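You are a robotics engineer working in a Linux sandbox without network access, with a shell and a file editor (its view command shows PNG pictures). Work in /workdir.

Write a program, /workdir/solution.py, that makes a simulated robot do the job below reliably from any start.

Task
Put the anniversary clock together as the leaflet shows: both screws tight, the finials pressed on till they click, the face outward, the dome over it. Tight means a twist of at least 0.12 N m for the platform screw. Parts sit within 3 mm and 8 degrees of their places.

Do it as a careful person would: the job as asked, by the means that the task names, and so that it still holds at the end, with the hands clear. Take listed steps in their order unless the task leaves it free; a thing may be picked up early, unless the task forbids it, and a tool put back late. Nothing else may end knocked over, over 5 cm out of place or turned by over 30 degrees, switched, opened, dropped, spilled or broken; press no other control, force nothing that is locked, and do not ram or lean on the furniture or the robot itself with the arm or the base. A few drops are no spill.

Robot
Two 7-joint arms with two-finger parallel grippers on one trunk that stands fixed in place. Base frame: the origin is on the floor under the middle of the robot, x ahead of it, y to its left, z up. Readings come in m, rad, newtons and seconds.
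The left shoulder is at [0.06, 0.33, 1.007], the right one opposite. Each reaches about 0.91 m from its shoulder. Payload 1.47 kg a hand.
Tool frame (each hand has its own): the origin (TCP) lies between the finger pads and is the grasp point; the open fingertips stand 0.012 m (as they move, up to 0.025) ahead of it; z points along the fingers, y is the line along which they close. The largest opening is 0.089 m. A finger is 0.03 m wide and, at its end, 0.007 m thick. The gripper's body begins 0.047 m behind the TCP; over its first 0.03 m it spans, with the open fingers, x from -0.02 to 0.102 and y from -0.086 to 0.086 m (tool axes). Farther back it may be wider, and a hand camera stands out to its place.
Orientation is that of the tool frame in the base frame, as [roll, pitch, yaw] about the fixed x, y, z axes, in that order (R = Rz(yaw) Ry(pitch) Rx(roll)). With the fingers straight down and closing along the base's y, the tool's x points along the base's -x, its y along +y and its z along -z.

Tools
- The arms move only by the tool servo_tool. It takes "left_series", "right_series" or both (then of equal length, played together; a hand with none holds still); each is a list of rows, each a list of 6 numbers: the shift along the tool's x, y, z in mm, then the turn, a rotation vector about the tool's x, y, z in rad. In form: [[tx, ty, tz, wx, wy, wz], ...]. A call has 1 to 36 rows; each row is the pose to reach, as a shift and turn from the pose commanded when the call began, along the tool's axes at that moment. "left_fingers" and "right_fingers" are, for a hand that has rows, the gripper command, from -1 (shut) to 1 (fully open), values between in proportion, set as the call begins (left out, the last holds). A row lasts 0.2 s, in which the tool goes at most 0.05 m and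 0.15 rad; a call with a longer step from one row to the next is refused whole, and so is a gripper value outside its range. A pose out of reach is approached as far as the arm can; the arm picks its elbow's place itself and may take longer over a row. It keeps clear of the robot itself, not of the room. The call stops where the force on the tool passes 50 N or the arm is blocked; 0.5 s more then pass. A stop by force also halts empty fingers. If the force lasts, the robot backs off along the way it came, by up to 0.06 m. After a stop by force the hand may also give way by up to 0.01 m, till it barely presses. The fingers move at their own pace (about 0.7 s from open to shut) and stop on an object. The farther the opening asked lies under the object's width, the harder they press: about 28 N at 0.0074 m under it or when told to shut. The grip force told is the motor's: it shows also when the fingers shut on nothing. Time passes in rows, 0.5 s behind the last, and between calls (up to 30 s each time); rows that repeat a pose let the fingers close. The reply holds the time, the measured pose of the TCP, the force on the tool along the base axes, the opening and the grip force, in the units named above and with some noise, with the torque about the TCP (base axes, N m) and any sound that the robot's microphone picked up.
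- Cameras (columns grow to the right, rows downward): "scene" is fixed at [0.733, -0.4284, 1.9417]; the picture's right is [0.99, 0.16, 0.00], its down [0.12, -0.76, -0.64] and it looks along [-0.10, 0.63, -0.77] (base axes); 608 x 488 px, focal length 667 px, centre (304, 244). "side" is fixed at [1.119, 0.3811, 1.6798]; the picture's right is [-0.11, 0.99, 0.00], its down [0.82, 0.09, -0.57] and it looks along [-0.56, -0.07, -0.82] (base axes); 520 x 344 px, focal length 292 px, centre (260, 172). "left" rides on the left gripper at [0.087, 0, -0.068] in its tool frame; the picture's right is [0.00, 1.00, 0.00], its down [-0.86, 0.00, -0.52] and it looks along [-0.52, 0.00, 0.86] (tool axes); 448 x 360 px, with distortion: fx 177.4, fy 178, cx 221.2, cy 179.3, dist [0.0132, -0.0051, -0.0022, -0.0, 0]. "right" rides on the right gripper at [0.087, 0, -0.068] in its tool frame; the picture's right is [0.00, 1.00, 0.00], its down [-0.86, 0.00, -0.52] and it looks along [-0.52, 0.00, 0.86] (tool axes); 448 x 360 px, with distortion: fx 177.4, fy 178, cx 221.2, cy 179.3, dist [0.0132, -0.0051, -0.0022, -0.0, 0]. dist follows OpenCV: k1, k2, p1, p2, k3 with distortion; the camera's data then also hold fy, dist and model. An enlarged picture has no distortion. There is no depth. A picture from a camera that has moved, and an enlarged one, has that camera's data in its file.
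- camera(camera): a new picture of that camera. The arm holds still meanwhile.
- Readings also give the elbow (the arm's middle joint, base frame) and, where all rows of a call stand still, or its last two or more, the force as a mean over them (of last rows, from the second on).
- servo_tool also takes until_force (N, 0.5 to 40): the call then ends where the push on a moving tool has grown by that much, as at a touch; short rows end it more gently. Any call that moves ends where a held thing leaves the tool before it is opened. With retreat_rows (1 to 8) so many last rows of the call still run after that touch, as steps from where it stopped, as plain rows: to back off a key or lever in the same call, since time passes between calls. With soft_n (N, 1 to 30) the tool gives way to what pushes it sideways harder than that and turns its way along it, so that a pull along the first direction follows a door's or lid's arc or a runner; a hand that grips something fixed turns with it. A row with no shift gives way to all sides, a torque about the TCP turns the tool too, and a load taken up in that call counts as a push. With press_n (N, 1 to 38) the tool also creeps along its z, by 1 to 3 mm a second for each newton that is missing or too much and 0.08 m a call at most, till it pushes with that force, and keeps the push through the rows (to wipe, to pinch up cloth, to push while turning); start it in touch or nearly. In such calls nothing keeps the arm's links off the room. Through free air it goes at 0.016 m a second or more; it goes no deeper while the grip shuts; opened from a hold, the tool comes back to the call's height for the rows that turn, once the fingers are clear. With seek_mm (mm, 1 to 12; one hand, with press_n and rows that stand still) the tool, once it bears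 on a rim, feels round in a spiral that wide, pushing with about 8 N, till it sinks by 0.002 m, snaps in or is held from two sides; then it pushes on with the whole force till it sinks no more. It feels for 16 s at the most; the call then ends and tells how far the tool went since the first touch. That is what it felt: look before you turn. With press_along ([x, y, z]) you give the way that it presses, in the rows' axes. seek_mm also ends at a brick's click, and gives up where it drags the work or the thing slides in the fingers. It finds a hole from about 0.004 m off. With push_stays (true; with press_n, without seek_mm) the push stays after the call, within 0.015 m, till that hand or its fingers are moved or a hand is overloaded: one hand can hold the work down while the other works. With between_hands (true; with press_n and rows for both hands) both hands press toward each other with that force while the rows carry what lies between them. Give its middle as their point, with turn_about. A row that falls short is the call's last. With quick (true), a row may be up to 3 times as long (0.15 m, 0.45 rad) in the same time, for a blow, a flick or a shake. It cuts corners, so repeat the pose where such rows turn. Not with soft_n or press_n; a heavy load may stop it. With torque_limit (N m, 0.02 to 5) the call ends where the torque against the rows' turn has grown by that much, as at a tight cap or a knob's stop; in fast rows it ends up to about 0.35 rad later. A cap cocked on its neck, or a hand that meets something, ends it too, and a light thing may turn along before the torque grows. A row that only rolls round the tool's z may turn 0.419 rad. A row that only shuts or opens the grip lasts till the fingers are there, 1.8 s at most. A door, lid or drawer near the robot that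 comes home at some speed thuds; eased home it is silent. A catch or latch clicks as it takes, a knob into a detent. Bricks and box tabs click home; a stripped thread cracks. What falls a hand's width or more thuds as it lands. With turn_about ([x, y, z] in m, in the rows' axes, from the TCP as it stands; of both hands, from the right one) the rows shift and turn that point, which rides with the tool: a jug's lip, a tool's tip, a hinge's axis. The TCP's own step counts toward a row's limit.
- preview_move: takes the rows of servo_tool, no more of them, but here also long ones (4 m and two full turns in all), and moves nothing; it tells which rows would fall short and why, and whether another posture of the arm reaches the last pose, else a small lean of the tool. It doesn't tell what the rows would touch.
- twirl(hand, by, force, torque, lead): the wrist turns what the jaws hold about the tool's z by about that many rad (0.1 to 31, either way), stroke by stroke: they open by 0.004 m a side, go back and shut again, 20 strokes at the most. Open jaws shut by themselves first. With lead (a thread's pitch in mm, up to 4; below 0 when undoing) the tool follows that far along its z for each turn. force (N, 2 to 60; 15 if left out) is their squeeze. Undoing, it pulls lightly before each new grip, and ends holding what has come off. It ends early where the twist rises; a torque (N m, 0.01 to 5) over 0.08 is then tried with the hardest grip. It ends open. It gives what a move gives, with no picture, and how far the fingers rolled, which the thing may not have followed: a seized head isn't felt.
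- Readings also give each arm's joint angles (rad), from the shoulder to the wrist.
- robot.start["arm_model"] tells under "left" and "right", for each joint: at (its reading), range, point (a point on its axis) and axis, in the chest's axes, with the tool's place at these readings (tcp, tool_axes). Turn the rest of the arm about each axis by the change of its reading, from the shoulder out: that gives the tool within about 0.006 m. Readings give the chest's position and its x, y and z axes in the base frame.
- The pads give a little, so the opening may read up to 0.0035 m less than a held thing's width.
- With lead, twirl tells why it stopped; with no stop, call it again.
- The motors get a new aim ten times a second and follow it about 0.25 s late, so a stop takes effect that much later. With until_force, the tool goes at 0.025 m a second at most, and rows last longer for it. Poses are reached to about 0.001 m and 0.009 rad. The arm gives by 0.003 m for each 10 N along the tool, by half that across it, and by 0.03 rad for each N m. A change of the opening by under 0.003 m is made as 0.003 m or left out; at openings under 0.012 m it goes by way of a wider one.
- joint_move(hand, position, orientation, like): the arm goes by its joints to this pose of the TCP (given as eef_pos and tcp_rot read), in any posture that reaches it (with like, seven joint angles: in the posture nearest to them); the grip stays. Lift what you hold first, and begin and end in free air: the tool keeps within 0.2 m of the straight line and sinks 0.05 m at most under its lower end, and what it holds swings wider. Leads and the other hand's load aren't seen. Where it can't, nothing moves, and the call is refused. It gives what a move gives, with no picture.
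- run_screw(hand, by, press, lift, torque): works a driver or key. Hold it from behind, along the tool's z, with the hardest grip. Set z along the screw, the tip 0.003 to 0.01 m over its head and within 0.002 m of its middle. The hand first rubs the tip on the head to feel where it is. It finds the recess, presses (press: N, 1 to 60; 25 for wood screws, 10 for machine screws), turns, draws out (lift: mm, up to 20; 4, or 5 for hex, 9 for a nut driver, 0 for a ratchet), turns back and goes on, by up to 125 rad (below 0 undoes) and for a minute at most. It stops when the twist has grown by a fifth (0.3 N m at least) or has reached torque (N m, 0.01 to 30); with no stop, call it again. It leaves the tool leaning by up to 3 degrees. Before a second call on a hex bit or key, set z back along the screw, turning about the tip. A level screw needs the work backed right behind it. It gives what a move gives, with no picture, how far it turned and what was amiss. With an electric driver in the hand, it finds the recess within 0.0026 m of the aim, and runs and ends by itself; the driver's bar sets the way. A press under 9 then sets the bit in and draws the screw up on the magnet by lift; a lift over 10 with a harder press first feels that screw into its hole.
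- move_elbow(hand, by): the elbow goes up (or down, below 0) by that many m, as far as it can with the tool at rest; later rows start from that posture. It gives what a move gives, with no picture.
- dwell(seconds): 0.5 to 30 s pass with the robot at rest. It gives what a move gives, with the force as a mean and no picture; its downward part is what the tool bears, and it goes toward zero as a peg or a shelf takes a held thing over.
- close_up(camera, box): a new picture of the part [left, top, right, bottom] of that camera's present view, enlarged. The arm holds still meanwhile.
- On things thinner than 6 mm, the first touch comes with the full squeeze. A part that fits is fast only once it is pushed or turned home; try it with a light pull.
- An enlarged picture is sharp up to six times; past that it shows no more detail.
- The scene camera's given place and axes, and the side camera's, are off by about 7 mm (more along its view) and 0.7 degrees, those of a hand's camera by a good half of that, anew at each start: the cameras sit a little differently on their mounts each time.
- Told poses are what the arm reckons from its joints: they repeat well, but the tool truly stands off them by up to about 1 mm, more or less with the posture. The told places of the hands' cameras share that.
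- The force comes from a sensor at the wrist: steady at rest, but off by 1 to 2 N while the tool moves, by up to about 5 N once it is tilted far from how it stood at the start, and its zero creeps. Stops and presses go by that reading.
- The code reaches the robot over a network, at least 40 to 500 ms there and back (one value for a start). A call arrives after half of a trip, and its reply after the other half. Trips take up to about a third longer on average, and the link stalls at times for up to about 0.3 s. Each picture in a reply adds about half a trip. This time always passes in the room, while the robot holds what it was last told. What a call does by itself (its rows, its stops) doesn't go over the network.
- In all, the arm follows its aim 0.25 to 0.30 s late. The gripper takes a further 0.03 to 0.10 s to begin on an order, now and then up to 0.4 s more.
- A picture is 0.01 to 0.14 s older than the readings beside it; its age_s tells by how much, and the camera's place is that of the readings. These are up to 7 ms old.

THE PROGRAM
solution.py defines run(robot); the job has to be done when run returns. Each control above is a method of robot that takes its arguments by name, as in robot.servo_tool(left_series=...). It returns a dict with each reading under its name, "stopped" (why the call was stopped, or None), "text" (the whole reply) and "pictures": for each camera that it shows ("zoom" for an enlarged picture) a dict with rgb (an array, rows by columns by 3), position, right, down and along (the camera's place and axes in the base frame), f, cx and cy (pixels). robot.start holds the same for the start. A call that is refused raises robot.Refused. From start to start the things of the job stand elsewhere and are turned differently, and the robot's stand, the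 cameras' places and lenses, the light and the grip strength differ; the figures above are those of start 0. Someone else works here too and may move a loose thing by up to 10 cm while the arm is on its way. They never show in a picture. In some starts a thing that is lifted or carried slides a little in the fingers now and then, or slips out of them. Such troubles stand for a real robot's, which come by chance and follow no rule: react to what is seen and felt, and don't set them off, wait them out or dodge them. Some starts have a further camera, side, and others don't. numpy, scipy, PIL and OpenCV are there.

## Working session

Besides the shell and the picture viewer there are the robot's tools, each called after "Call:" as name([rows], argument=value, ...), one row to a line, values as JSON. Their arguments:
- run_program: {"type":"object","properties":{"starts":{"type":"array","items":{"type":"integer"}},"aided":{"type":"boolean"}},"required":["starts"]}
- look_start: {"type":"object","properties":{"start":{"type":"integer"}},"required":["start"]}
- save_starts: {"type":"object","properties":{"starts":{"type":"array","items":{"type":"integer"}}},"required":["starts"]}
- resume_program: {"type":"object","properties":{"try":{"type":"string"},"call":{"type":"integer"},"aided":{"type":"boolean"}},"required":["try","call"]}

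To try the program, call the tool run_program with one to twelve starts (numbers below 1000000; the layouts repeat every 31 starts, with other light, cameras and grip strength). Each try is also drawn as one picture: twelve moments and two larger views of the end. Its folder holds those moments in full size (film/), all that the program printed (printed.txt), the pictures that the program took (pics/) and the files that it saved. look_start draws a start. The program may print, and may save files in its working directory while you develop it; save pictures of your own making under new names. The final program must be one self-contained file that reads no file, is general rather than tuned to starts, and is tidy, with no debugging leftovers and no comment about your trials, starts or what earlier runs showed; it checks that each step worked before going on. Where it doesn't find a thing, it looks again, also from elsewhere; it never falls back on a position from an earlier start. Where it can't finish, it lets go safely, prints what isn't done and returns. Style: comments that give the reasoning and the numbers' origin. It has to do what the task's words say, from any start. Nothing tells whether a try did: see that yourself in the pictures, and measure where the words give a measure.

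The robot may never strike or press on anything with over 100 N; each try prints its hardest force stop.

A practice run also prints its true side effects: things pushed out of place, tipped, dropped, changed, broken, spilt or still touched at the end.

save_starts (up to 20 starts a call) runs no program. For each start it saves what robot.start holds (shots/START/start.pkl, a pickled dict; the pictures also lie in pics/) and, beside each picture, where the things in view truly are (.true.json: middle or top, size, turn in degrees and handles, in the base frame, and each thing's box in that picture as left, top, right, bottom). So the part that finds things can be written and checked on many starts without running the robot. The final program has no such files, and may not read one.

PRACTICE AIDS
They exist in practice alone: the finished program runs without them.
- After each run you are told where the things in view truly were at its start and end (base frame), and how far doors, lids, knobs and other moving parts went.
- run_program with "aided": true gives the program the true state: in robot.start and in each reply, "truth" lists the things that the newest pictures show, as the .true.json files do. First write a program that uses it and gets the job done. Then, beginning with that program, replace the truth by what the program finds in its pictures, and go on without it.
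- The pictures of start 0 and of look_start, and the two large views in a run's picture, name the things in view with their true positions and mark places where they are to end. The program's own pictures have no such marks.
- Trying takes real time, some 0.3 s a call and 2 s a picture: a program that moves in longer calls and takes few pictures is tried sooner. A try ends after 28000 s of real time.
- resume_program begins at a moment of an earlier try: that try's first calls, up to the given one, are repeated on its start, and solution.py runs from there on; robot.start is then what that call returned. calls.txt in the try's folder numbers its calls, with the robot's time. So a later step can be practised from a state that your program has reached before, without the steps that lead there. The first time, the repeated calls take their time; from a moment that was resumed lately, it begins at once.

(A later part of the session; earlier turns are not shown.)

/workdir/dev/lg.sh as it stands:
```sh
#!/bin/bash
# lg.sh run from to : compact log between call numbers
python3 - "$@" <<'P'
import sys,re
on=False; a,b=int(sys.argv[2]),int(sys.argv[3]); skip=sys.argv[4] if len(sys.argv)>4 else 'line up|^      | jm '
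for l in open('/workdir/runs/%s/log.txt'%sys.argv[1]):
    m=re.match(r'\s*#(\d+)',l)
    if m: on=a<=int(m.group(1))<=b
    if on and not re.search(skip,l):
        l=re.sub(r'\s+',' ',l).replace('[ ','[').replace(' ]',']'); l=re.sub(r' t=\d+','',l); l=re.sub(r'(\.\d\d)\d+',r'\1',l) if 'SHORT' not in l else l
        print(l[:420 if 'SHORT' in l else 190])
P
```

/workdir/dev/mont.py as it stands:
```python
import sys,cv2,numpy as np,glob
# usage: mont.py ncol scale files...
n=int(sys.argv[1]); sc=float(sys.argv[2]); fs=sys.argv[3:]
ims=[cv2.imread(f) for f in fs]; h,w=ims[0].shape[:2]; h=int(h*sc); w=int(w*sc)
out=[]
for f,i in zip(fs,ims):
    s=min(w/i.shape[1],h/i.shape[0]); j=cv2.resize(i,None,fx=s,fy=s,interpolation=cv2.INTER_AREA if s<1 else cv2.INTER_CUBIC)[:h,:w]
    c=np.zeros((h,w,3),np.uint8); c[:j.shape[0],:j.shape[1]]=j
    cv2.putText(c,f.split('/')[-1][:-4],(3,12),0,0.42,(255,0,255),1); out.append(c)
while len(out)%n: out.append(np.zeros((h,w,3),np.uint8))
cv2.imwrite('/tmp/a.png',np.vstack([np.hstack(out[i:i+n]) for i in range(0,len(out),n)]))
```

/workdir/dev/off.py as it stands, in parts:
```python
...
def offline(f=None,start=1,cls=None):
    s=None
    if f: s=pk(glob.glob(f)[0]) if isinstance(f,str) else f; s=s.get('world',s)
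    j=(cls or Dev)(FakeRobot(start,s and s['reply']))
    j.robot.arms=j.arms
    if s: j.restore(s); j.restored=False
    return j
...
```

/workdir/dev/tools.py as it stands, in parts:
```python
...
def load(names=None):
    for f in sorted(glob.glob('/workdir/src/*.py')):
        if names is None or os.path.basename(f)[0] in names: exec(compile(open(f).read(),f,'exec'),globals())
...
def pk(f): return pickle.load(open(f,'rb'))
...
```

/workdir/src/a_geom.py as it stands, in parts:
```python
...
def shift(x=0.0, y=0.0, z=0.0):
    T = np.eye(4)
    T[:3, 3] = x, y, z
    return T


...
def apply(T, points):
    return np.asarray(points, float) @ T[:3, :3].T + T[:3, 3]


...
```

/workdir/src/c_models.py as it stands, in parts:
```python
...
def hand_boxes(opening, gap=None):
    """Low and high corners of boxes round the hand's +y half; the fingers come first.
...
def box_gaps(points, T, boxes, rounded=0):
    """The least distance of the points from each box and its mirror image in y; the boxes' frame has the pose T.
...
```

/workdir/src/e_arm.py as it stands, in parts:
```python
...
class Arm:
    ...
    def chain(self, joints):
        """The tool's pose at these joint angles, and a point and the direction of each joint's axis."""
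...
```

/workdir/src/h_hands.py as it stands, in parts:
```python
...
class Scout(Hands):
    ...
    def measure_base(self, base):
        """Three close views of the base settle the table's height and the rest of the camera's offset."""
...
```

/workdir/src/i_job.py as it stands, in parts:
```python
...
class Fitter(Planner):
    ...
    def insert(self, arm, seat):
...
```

View /tmp/a.png

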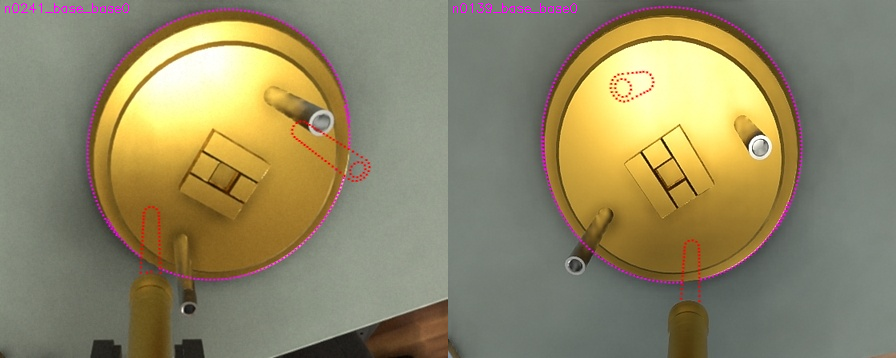

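```bash
cd /workdir
cat dev/why.py; dev/lg.sh 044_start5 484 520 | head; dev/lg.sh 044_start12 189 215 | head; python dev/mont.py 4 0.7 $(ls runs/044_start5/n*_examine_platform*.jpg | head -2) $(ls runs/044_start12/n*_examine_platform*.jpg | head -2)
```

```text
exec(open('/workdir/dev/t8.py').read().split("if __name__")[0])
def topview(j,title):
    im=np.full((420,620,3),255,np.uint8); px=lambda p:np.c_[310-(p[:,1]-j.world.centre[1,3])*480,400-(p[:,0]-j.world.centre[0,3]+.35)*480]
    cv2.polylines(im,[px(j.world.top).astype(np.int32)],True,(0,160,0))
    for t in j.world.things:
        for u,v in px(apply(t.pose,t.solid.cloud)).astype(int):
            if 0<=u<620 and 0<=v<420: im[v,u]=(200,120,0) if not t.kind else (0,0,200)
    for a in j.arms:
        c=px(a.shoulder[None])[0].astype(int); cv2.circle(im,tuple(map(int,c)),int(.712*480),(150,150,150))
    cv2.putText(im,title,(5,15),0,.5,(0,0,0)); return im
def ends(e): 
    b=[e.best(g)[0] if np.isfinite(e.bound[g]) else np.inf for g in range(len(e.grips))]; return np.array(b)
ims=[]
for f in sys.argv[1:]:
    s=int(f.split('_')[1]); name=f.split('_')[2][:-4]; j=offline(f,s,P); ims.append(topview(j,f))
    for arm in j.arms:
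        if name=='screws':
            d=j.loose(KINDS['screwdriver'])[0]; G=[g for g in d.kind.grips if g.pose[2,0]>0]
            E=[j.takes(arm,d,G)]+[Strokes(arm,j.room(arm,[d]),G,raised(j.goal(q),.006)@ROUND,.012,0) for q in j.screws]
            print(f,arm.name,[(int(np.isfinite(e.bound).sum()),int(np.isfinite(ends(e)).sum()),round(ends(e).min(),1)) for e in E],[(j.goal(q)[:2,3]*1000).round() for q in j.screws])
        else:
            for th in j.loose(KINDS[name]):
                seats=[q for q in j.seats if q.kind.name==name and not q.thing]
                E=[j.takes(arm,th,th.kind.grips)]+[j.puts(arm,[th],q) for q in seats]
                print(f,arm.name,(th.middle*1000).round(),'%.0f'%tilt(th.pose),'az %.0f'%np.degrees(azimuth(th.pose[:3,2])-azimuth(th.middle-arm.shoulder)),[(int(np.isfinite(e.bound).sum()),int(np.isfinite(ends(e)).sum()),round(ends(e).min(),1)) for e in E],[(j.goal(q)[:2,3]*1000).round() for q in seats])
montage(ims,3,sc=.8)
#491 examine platform [817.9 451.6 752.4] tilt 6.0 0.84 
#491 plan platform left 0.09 None inf staged None 
#491 plan platform left 0.09 None inf staged None 
#491 plan platform left 0.09 None inf staged None 
#491 without pendulum 0 inf inf 
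#491 plan platform left 0.09 None inf staged None 
#491 without weight 0 inf inf 
#491 plan platform left 0.09 None inf staged None 
#491 without pendulum 2 inf inf 
#491 plan platform left 0.09 None inf staged None 
#196 examine platform [811.6 462.7 748.9] tilt 167.0 0.86 
#196 plan platform left 0.03 None inf staged None 
#196 plan platform left 0.03 None inf staged None 
#196 plan platform left 0.03 None inf staged None 
#196 without weight 0 inf inf 
#196 plan platform left 0.03 None inf staged None 
#196 without pendulum 0 inf inf 
#196 plan platform left 0.03 None inf staged None 
#196 without weight 2 inf inf 
#196 plan platform left 0.03 None inf staged None 
```

View /tmp/a.png

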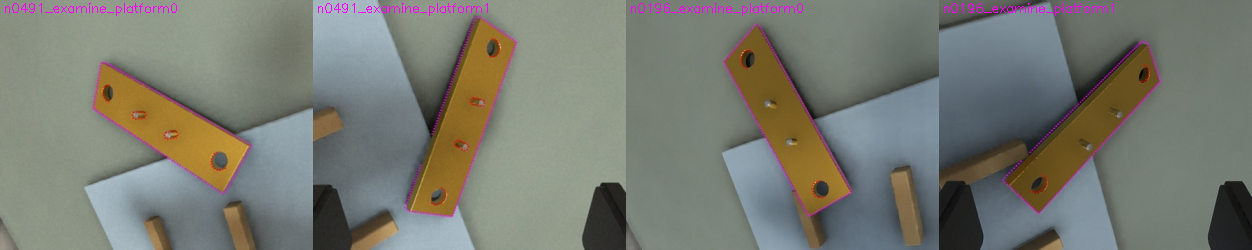

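```bash
cd /workdir; dev/lg.sh 044_start1 120 215 | cut -c1-130 | head -42; python dev/mont.py 3 0.8 runs/044_start1/n0124_base_base0.jpg runs/044_start16/n0276_lastlook_screw0.jpg runs/044_start16/n0271_examine_screw0.jpg
```

```text
#122 in hand pillar [586.8 -7.5 878.8] tilt 0.4 0.57 [0.35 -0.04 1.1 -0.74 5.72 0.05] 
#124 base base [604.7 30.4 787.5] tilt 0.0 0.68 [0.4 -0.09 -0.03 0.02 0.13 -23.23] 
#127 lowered True [0.27 -0.37 70.6] [0.1 -0.3 0.] 
#128 lowered True [-0.43 0.23 70.5] [-0.1 -0.3 0.2] 
#129 sought None [1.37 -1.07 69.5] [-2.1 1.2 7.7] 
#132 in hand pillar [587. -6.8 873.9] tilt 0.3 0.6 [0.07 -0.04 -0.47 -1.44 -0.01 0.07] 
#133 base base [604.6 30.4 787.5] tilt 0.0 0.68 [-0.05 0.01 -0.02 0. 0.11 -2.09] 
#139 lowered True [-0.24 -0.19 69.98] [-0.1 0.2 0.2] 
#140 lowered True [0.06 -0.19 69.98] [0.1 -0.1 -0.3] 
#141 sought None [0.16 -0.59 68.68] [2. 1.2 6.7] 
#144 in hand pillar [582.5 -7.4 874.5] tilt 0.2 0.64 [-0.02 -0.01 -0.46 4.99 4.29 0.16] 
#146 base base [604.5 30.4 787.5] tilt 0.0 0.69 [-0.06 0.07 -0.05 -0.04 0.11 2.22] 
#148 lowered True [0.01 0.18 69.08] [0.2 0.1 0.1] 
#149 lowered True [0.41 0.48 69.08] [-0.1 0.4 -0.1] 
#150 sought None [-0.19 0.08 67.68] [1.6 1.1 5.5] 
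#153 in hand pillar [583.7 -7.3 874.8] tilt 0.4 0.61 [0.01 0.06 -0.87 -2.58 7.86 0.16] 
#154 base base [604.8 30.5 787.4] tilt 0.0 0.68 [0.2 -0.14 -0.04 -0.03 0.12 -0.] 
#157 lowered True [-0.17 0.16 68.58] [0.2 0.3 0.2] 
#158 lowered True [0.43 -0.54 68.28] [0.2 0. -0.3] 
#159 sought None [0.63 -0.64 66.68] [0.4 1. 6.6] 
#162 in hand pillar [583.2 -6.5 876.5] tilt 0.3 0.59 [-0.18 -0.03 -1.69 -1.29 4.8 0.09] 
#164 base base [604.6 30.4 787.4] tilt 0.0 0.69 [-0.14 0.13 -0.02 -0.05 0.09 0.75] 
#168 lowered True [0.02 -0.13 68.59] [0.1 0.2 -0.1] 
#169 lowered True [0.42 -0.63 68.39] [-0.2 0.4 -0.5] 
#170 sought None [0.92 0.07 66.89] [-3.7 -0.2 8.1] 
#172 in hand pillar [586.7 -4.5 876.] tilt 0.3 0.59 [-0.16 -0.02 -2.03 -0.7 7.77 0.12] 
#174 base base [604.8 30.5 787.4] tilt 0.1 0.66 [0.16 -0.21 -0.01 -0. 0.11 -2.09] 
#179 lowered True [0.13 -0.18 68.93] [-0.3 0.2 0.] 
#180 lowered True [0.43 -0.68 68.73] [-0.2 0.3 -0.2] 
#181 sought None [-1.17 0.02 67.13] [0.9 0.4 6.9] 
#184 in hand pillar [581.7 -7. 875.1] tilt 0.2 0.55 [-0.15 -0.06 -1.76 2.43 5.84 0.04] 
#186 base base [604.9 30.3 787.4] tilt 0.1 0.65 [-0.2 -0.12 -0.04 -0. 0.09 3.04] 
#192 lowered True [-0.26 -0.29 68.93] [-0.4 0.3 0.1] 
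#193 lowered True [0.24 0.31 69.03] [-0.2 0.2 0.] 
#194 sought None [2.54 0.11 67.93] [-0.6 1.7 7.2] 
#197 in hand pillar [586.6 -7.1 874.9] tilt 0.6 0.51 [-0.08 0.04 -1.29 -0.53 7.99 0.05] 
#199 base base [605. 30.5 787.4] tilt 0.1 0.65 [0.24 0.01 0.01 -0. 0.08 -4.51] 
#204 lowered True [0.55 -0.17 69.02] [0.4 0.1 -0.1] 
#205 lowered True [0.25 0.03 69.02] [-0.1 0.3 0.2] 
#206 sought None [1.85 -0.37 67.82] [0.1 1. 7.] 
TROUBLE the pillar does not go onto its place ['work', 'bring', 'insert'] 
#213 set down False [-0.1 -0.67 -2.61] 
```

View /tmp/a.png

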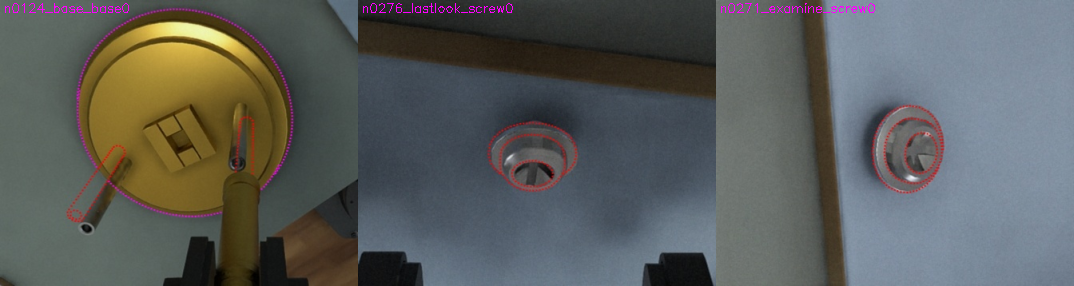

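```bash
cd /workdir; cat src/b_solid.py | sed -n 1,87p | grep -v '^$' | cut -c1-140 | head -75; cat dev/tools.py | head -30 | cut -c1-220; ls runs/036_start0 | tr '\n' ' '
```

```text
# ---------------------------------------------------------------- solids made of convex pieces
BRASS, STEEL, HOLE, BLACK, BLUE, WOOD, HEAD, DIAL, OTHER, NOTHING = range(10)
class Piece:
    """A convex solid of one stuff, from points in mm."""
    def __init__(self, points, stuff):
        hull = ConvexHull(np.asarray(points, float) * MM)
        self.points = hull.points[hull.vertices]
        keep = np.unique(hull.equations.round(5), axis=0, return_index=True)[1]
        self.planes = hull.equations[keep]
        self.middle = (self.points.min(0) + self.points.max(0)) / 2
        self.radius = np.linalg.norm(self.points - self.middle, axis=1).max()
        self.stuff = stuff
    def entry(self, origin, rays):
        """How far along each ray it enters the piece (inf where it misses)."""
        out = np.full(len(rays), np.inf)
        to = self.middle - origin
        near = np.flatnonzero(to @ to - (rays @ to) ** 2 < self.radius ** 2)
        if len(near):
            slope = rays[near] @ self.planes[:, :3].T
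            t = -(self.planes[:, :3] @ origin + self.planes[:, 3]) / np.where(slope == 0, 1e-12, slope)
            enter = np.where(slope < 0, t, -np.inf).max(1)
            leave = np.where(slope >= 0, t, np.inf).min(1)
            out[near] = np.where((enter < leave) & (enter > 0), enter, np.inf)
        return out
    def distance(self, points):
        """Distance of points from the piece, negative inside (a little short off its corners)."""
        return (points @ self.planes[:, :3].T + self.planes[:, 3]).max(1)
def turned(profile, stuff=BRASS, at=(0, 0), sides=24):
    """A convex turned piece from (radius, height) pairs."""
    a = np.arange(sides) * 2 * np.pi / sides
    return Piece([(at[0] + r * np.cos(t), at[1] + r * np.sin(t), z) for r, z in profile for t in a], stuff)
def block(x, y, z, stuff=BRASS, yaw=0.0):
    """A box; a single number for an extent means from minus to plus that."""
    spans = [(-s, s) if np.isscalar(s) else s for s in (x, y, z)]
    return Piece(apply(turn(z=yaw), list(itertools.product(*spans))), stuff)
def pin(at, foot, top, radius=1.8):
    return turned([(radius, foot), (radius, top - 0.7), (radius - 0.7, top)], STEEL, at, 16)
def mouth(at, z, radius):
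    """The dark opening of a hole: a film on the face at height z."""
    return turned([(radius, z - 0.04), (radius, z + 0.04)], HOLE, at, 16)
def thinned(points, spacing):
    """One point for each cube of that size."""
    return points[np.unique(np.floor(points / spacing).astype(np.int64) @ [1, 10 ** 5, 10 ** 10], return_index=True)[1]]
def skin(piece, spacing):
    """Points all over a piece's surface."""
    out = [piece.points]
    for a, b, c in piece.points[ConvexHull(piece.points).simplices]:
        n = int(max(norm(a - b), norm(b - c), norm(c - a)) / spacing * 1.4) + 1
        i, j = np.triu_indices(n + 1)
        out.append(a + np.outer(i, b - a) / n + np.outer(n - j, c - a) / n)
    return thinned(np.vstack(out), spacing)
class Solid:
    """Pieces that show in a picture, and clear ones that are only in the way."""
    def __init__(self, pieces, clear=(), spacing=2 * MM):
        self.pieces, self.clear, self.spacing = list(pieces), list(clear), spacing
        self.points = np.vstack([p.points for p in self.pieces + self.clear])
        self.low, self.high = self.points.min(0), self.points.max(0)
        self.middle = (self.low + self.high) / 2
        self.radius = np.linalg.norm(self.points - self.middle, axis=1).max()
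    def cloud(self):
        bulk = [p for p in self.pieces + self.clear if p.stuff != HOLE]
        return thinned(np.vstack([skin(p, self.spacing) for p in bulk]), self.spacing)
import glob,pickle,sys,os,time
def load(names=None):
    for f in sorted(glob.glob('/workdir/src/*.py')):
        if names is None or os.path.basename(f)[0] in names: exec(compile(open(f).read(),f,'exec'),globals())
def overlay(view,items,sc=1,others=()):
    im=cv2.resize(view.rgb[:,:,::-1].copy(),None,fx=sc,fy=sc,interpolation=cv2.INTER_CUBIC)
    for solid,T in items:
        pl,n,wi,wo=outline(view,solid,T,others,3)
        for p,w in zip(view.project(apply(T,pl)),wi):
            cv2.circle(im,(int(round(((p[0]+.5)*sc-.5)*16)),int(round(((p[1]+.5)*sc-.5)*16))),8,[(255,0,255),(0,0,255),(0,255,0),(0,255,255),(0,0,255),(255,255,255)][w%6],-1,cv2.LINE_AA,4)
    return im
def montage(ims,n,f='/tmp/a.png',sc=1):
    h=max(i.shape[0] for i in ims); w=max(i.shape[1] for i in ims)
    ims=[np.pad(i,((0,h-i.shape[0]),(0,w-i.shape[1]),(0,0))) for i in ims]
    while len(ims)%n: ims.append(np.zeros_like(ims[0]))
    m=np.vstack([np.hstack(ims[i:i+n]) for i in range(0,len(ims),n)])
    cv2.imwrite(f,m if sc==1 else cv2.resize(m,None,fx=sc,fy=sc,interpolation=cv2.INTER_AREA))
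def pk(f): return pickle.load(open(f,'rb'))
def joint(models,params,groups,eyes,free,iters=6,reach0=12,fixed_eyes=False,verbose=True):
    """groups: list of [modelname, T, views, doubt, others]; fits poses, eye offsets and the free geometry params together."""
    guess=[g[1] for g in groups]; p0=dict(params)
    for it in range(iters):
        reach=int(max(3,reach0*0.6**it)); ng=len(groups); N=6*ng+6*len(eyes)+len(free)
        H=np.zeros((N,N)); gv=np.zeros(N); res=[]
        base={n:models[n](params) for n in {g[0] for g in groups}}
        pert={n:[models[n]({**params,k:params[k]+0.1}) for k in free] for n in base}
        for gi,(name,T,views,doubt,others) in enumerate(groups):
            s=slice(6*gi,6*gi+6); H[s,s]+=np.diag(1/doubt**2); gv[s]-=to_row(inv(guess[gi])@T)/doubt**2
            for v in views:
                b=outline(v,base[name],T,others,4)
base_left0.pkl base_left1.pkl base_left2.pkl calls.txt film.png fing_left0.pkl fing_left1.pkl fing_left2.pkl pan0.pkl pan1.pkl pan2.pkl pan3.pkl pan4.pkl pan5.pkl printed.txt solution.py truth.pkl 
```

```bash
cd /workdir; python - <<'P'
import pickle,numpy as np
np.set_printoptions(suppress=True,precision=4,linewidth=200)
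for r,ns in (('16',(276,277,278,279)),('1',(444,445,446,447))):
  Q=pickle.load(open('/workdir/runs/044_start%s/q.pkl'%r,'rb'))
  for q in Q:
    if q[0] in ns: print(q[0],q[1],len(q[3]),np.round(q[3][-1][:3],1),np.array(q[4][0]),'->',np.array(q[5][0]))
P
sed -n 276,279p runs/044_start16/calls.txt; sed -n 444,447p runs/044_start1/calls.txt; dev/lg.sh 044_start1 420 437 'zzz'|cut -c1-150
```

```text
277 left 5 [ 3.4 -0.3  9.5] [ 0.6479 -0.0972  0.7997] -> [ 0.6471 -0.0988  0.7919]
278 left 8 [ 5.   0.3 12. ] [ 0.6471 -0.0988  0.7919] -> [ 0.6468 -0.0994  0.7897]
279 left 1 [0. 0. 0.] [ 0.6468 -0.0994  0.7897] -> [ 0.6468 -0.0993  0.7903]
444 right 5 [-0.2 -0.1 -0. ] [ 0.587  -0.015   0.8699] -> [ 0.5857 -0.0149  0.8692]
445 right 5 [ 0.2  0.2 -0.2] [ 0.5857 -0.0149  0.8692] -> [ 0.5864 -0.0148  0.87  ]
446 right 12 [0.  0.1 8.4] [ 0.5864 -0.0148  0.87  ] -> [ 0.5876 -0.0145  0.8696]
447 right 3 [ 0.   0.  -9.3] [ 0.5876 -0.0145  0.8696] -> [ 0.5871 -0.0151  0.8749]
276 242.2 s close_up
277 244.0 s servo_tool
278 245.4 s servo_tool
279 246.4 s servo_tool
444 554.5 s servo_tool
445 556.2 s servo_tool
446 558.1 s servo_tool
447 559.0 s servo_tool
 #423 jm right dt 2.6 dq 1.08 dp 0.06 miss 0.01 0.8 [0.1 0.3 -0. 2.2 -0. 0.7 0.] 
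#426 examine screw [538.5 -291.1 744.8] tilt 0.0 0.88 
#426 plan screw right 1.48 right 1.81 direct [8.5 0. 29.92 -0. -3141.59 -0.] 
 #427 jm right dt 2.4 dq 0.09 dp 0.01 miss 0.01 0.6 [0.1 0.2 -0. 2.2 -0. 0.7 0.1] 
#430 last look screw [538.5 -291. 744.9] tilt 0.0 0.88 0.87 
#433 grip screw 0.00 0.00 [0.28 0.04 -0.69 6.59 -3.03 -4.98] 
 #436 jm right dt 2.4 dq 0.64 dp 0.27 miss 0.01 1.1 [0.5 0.4 -0. 1.7 0. 1. 0.] 
```

```bash
cd /workdir; grep -h "stood\|platform at\|head " runs/0{39,40,41,42,43,44}_start*/log.txt | sed 's/  */ /g' | cut -c1-120 | head -30; grep -h "set down" runs/0{39,40,41,42,43,44}_start*/log.txt | sed 's/  */ /g' | cut -d' ' -f3- | tr '\n' ';' | cut -c1-1500; grep -l "until_force" runs/044_start1/* 2>/dev/null | head -3; ls runs/044_start1/pics | head -3
```

```text
#414 t=756 stood True [-0.02 0.04 3.92] [-0.2 0.3 0.3]
#420 t=762 stood True [-0.07 0.02 3.78] [-0.1 0.2 0.3]
#426 t=772 platform at True 1.9015 0.0176 [-0.5 0.3 0.5]
#428 t=775 head 0.0087 [0.04 0.55 3.6 ] [0.3 0.1 0.5]
#430 t=834 stood True [0.47 0.42 4.76] [-0.6 0.9 0.4]
#470 t=844 stood True [-0.61 -0.02 3.71] [-0.4 0. 0.2]
#476 t=853 platform at True 0.4617 0.0175 [0. 0. 0.5]
#478 t=856 head 0.0088 [-0.15 -0.23 4.19] [-0.4 -0.9 1.6]
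#446 t=558 stood True [1.07 0.56 7.08] [ 0.4 -0.1 2.4]
#678 t=758 stood True [ 2.03 0.59 12.12] [-0.3 -0.7 1. ]
#687 t=766 stood True [-0.13 0.49 9.47] [1.1 0.5 1.1]
#697 t=773 stood True [-0.23 -0.15 11.7 ] [ 0. -0.3 0.4]
#709 t=784 stood True [ 0.16 1.35 11.13] [-2.9 -0.8 3.8]
#719 t=794 stood True [ 0.72 -0.43 9.74] [-0.1 -0.2 1.5]
#729 t=804 stood True [ 0.04 0.77 11.33] [-2.7 -1. 3.4]
#739 t=814 stood True [ 0.7 -0.36 11.95] [-3.2 -2.2 3.1]
#752 t=825 stood True [ 0.34 0.58 11.59] [-3.1 -0.8 3.1]
set down True [0.28 0.6 0.81];set down True [-0.26 -0.22 -0.3 ];set down True [ 0.38 0.47 -0.5 ];set down False [ 0.14 0.38 -2.95];set down True [0.41 0.05 0.66];set down True [-0.06 -0.3 14.89];set down True [-0.3 0.27 2.34];set down True [ 0.01 -0.9 0.27];set down True [ 0.5 -0.42 1.16];set down True [ 0.28 -0.09 1.63];set down True [0.58 0.16 1.43];set down True [0.72 0.16 1.22];set down True [ 0.12 -0.33 1.18];set down True [ 0.25 -0.08 5.5 ];set down False [-0.1 -0.67 -2.61];set down True [0.44 0.23 0.03];set down True [0.23 0.6 0.27];set down True [ 0.17 -0.17 0.24];
runs/044_start1/solution.py
000_left.json
000_left.png
000_right.json
```

```bash
cd /workdir; cat > /tmp/p2.py <<'P'
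import sys,pickle; sys.path.insert(0,'/workdir/dev')
from off import *
j=offline('/workdir/runs/044_start16/s0260*',16)
Q={q[0]:q for q in pk('/workdir/runs/044_start16/q.pkl')}
for n in (277,278):
    T=shift(*Q[n][5][0]); T[:3,:3]=Rotation.from_euler('xyz',Q[n][5][1]).as_matrix(); print(Q[n][5][1],Q[n][5][2],Q[n][5][3])
    for t in j.world.things:
        g=box_gaps(apply(t.pose,t.solid.cloud),T,hand_boxes(.0183),1)*1000
        if g.min()<24: print(n,t.kind and t.kind.name,(t.middle*1000).round(),g.round(0))
    print((j.arms[0].chain(np.array(Q[n][5][2]))[1]*1000).round())
P
python /tmp/p2.py; grep "dome" runs/044_start16/log.txt
```

```text
[3.133, 0.339, 1.496] [0.463, 1.009, 0.159, 1.093, 0.209, 0.894, 1.916] [0.3032, 0.199, 1.1191]
277 None [ 681. -219.  750.] [18. 25. 25. 25. 25. 25. 25. 25. 25. 25. 25.]
277 base [672.  72. 788.] [25. 25. 25. 25. 25. 25. 25. 25.  3. -5. 19.]
277 dome [ 726. -184.  845.] [25. 25. 25. 21. 22. 12. 24. 22. 25. 25. 25.]
277 platform [672.  72. 837.] [ 25.  25.  25.  25.  25.  25.  25.  25.  -2. -11.   9.]
277 screwdriver [ 591. -159.  760.] [22. 21. 25. 25. 25. 25. 25. 25. 25. 25. 25.]
277 pillar [681.  31. 798.] [25. 25. 25. 25. 25. 25. 25. 25. -1. -7. 18.]
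277 screw [649. -93. 752.] [ 9. 18. 25. 25. 25. 25. 25. 25. 25. 25. 25.]
[[  60.  330. 1007.]
 [  60.  330. 1007.]
 [ 282.  219. 1163.]
 [ 303.  199. 1119.]
 [ 582.   13. 1016.]
 [ 582.   13. 1016.]
 [ 650.  -49.  933.]]
[3.135, 0.339, 1.499] [0.466, 1.014, 0.157, 1.091, 0.211, 0.892, 1.918] [0.3028, 0.1989, 1.118]
278 None [ 681. -219.  750.] [16. 24. 25. 25. 25. 25. 25. 25. 25. 25. 25.]
278 base [672.  72. 788.] [25. 25. 25. 25. 25. 25. 25. 25.  4. -5. 19.]
278 dome [ 726. -184.  845.] [25. 25. 25. 20. 21. 12. 22. 21. 25. 25. 25.]
278 platform [672.  72. 837.] [ 25.  25.  25.  25.  25.  25.  25.  25.   1. -13.   7.]
278 screwdriver [ 591. -159.  760.] [21. 19. 25. 25. 25. 25. 25. 25. 25. 25. 25.]
278 pillar [681.  31. 798.] [25. 25. 25. 25. 25. 25. 25. 25.  0. -8. 17.]
278 screw [649. -93. 752.] [ 7. 16. 25. 25. 25. 25. 25. 25. 25. 25. 25.]
[[  60.  330. 1007.]
 [  60.  330. 1007.]
 [ 282.  218. 1162.]
 [ 303.  198. 1118.]
 [ 581.   12. 1013.]
 [ 581.   12. 1013.]
 [ 649.  -50.  931.]]
      dome [ 726. -184.  845.] t0 
      dome [ 726. -184.  844.] t0 
      dome [ 726. -184.  844.] t0 
#505 t=416 without dome 0 inf inf
#505 t=416 without dome 3 inf inf
      dome [ 725. -185.  843.] t0 
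#603 t=497 without dome 0 inf inf
#603 t=497 without dome 2 inf inf
```

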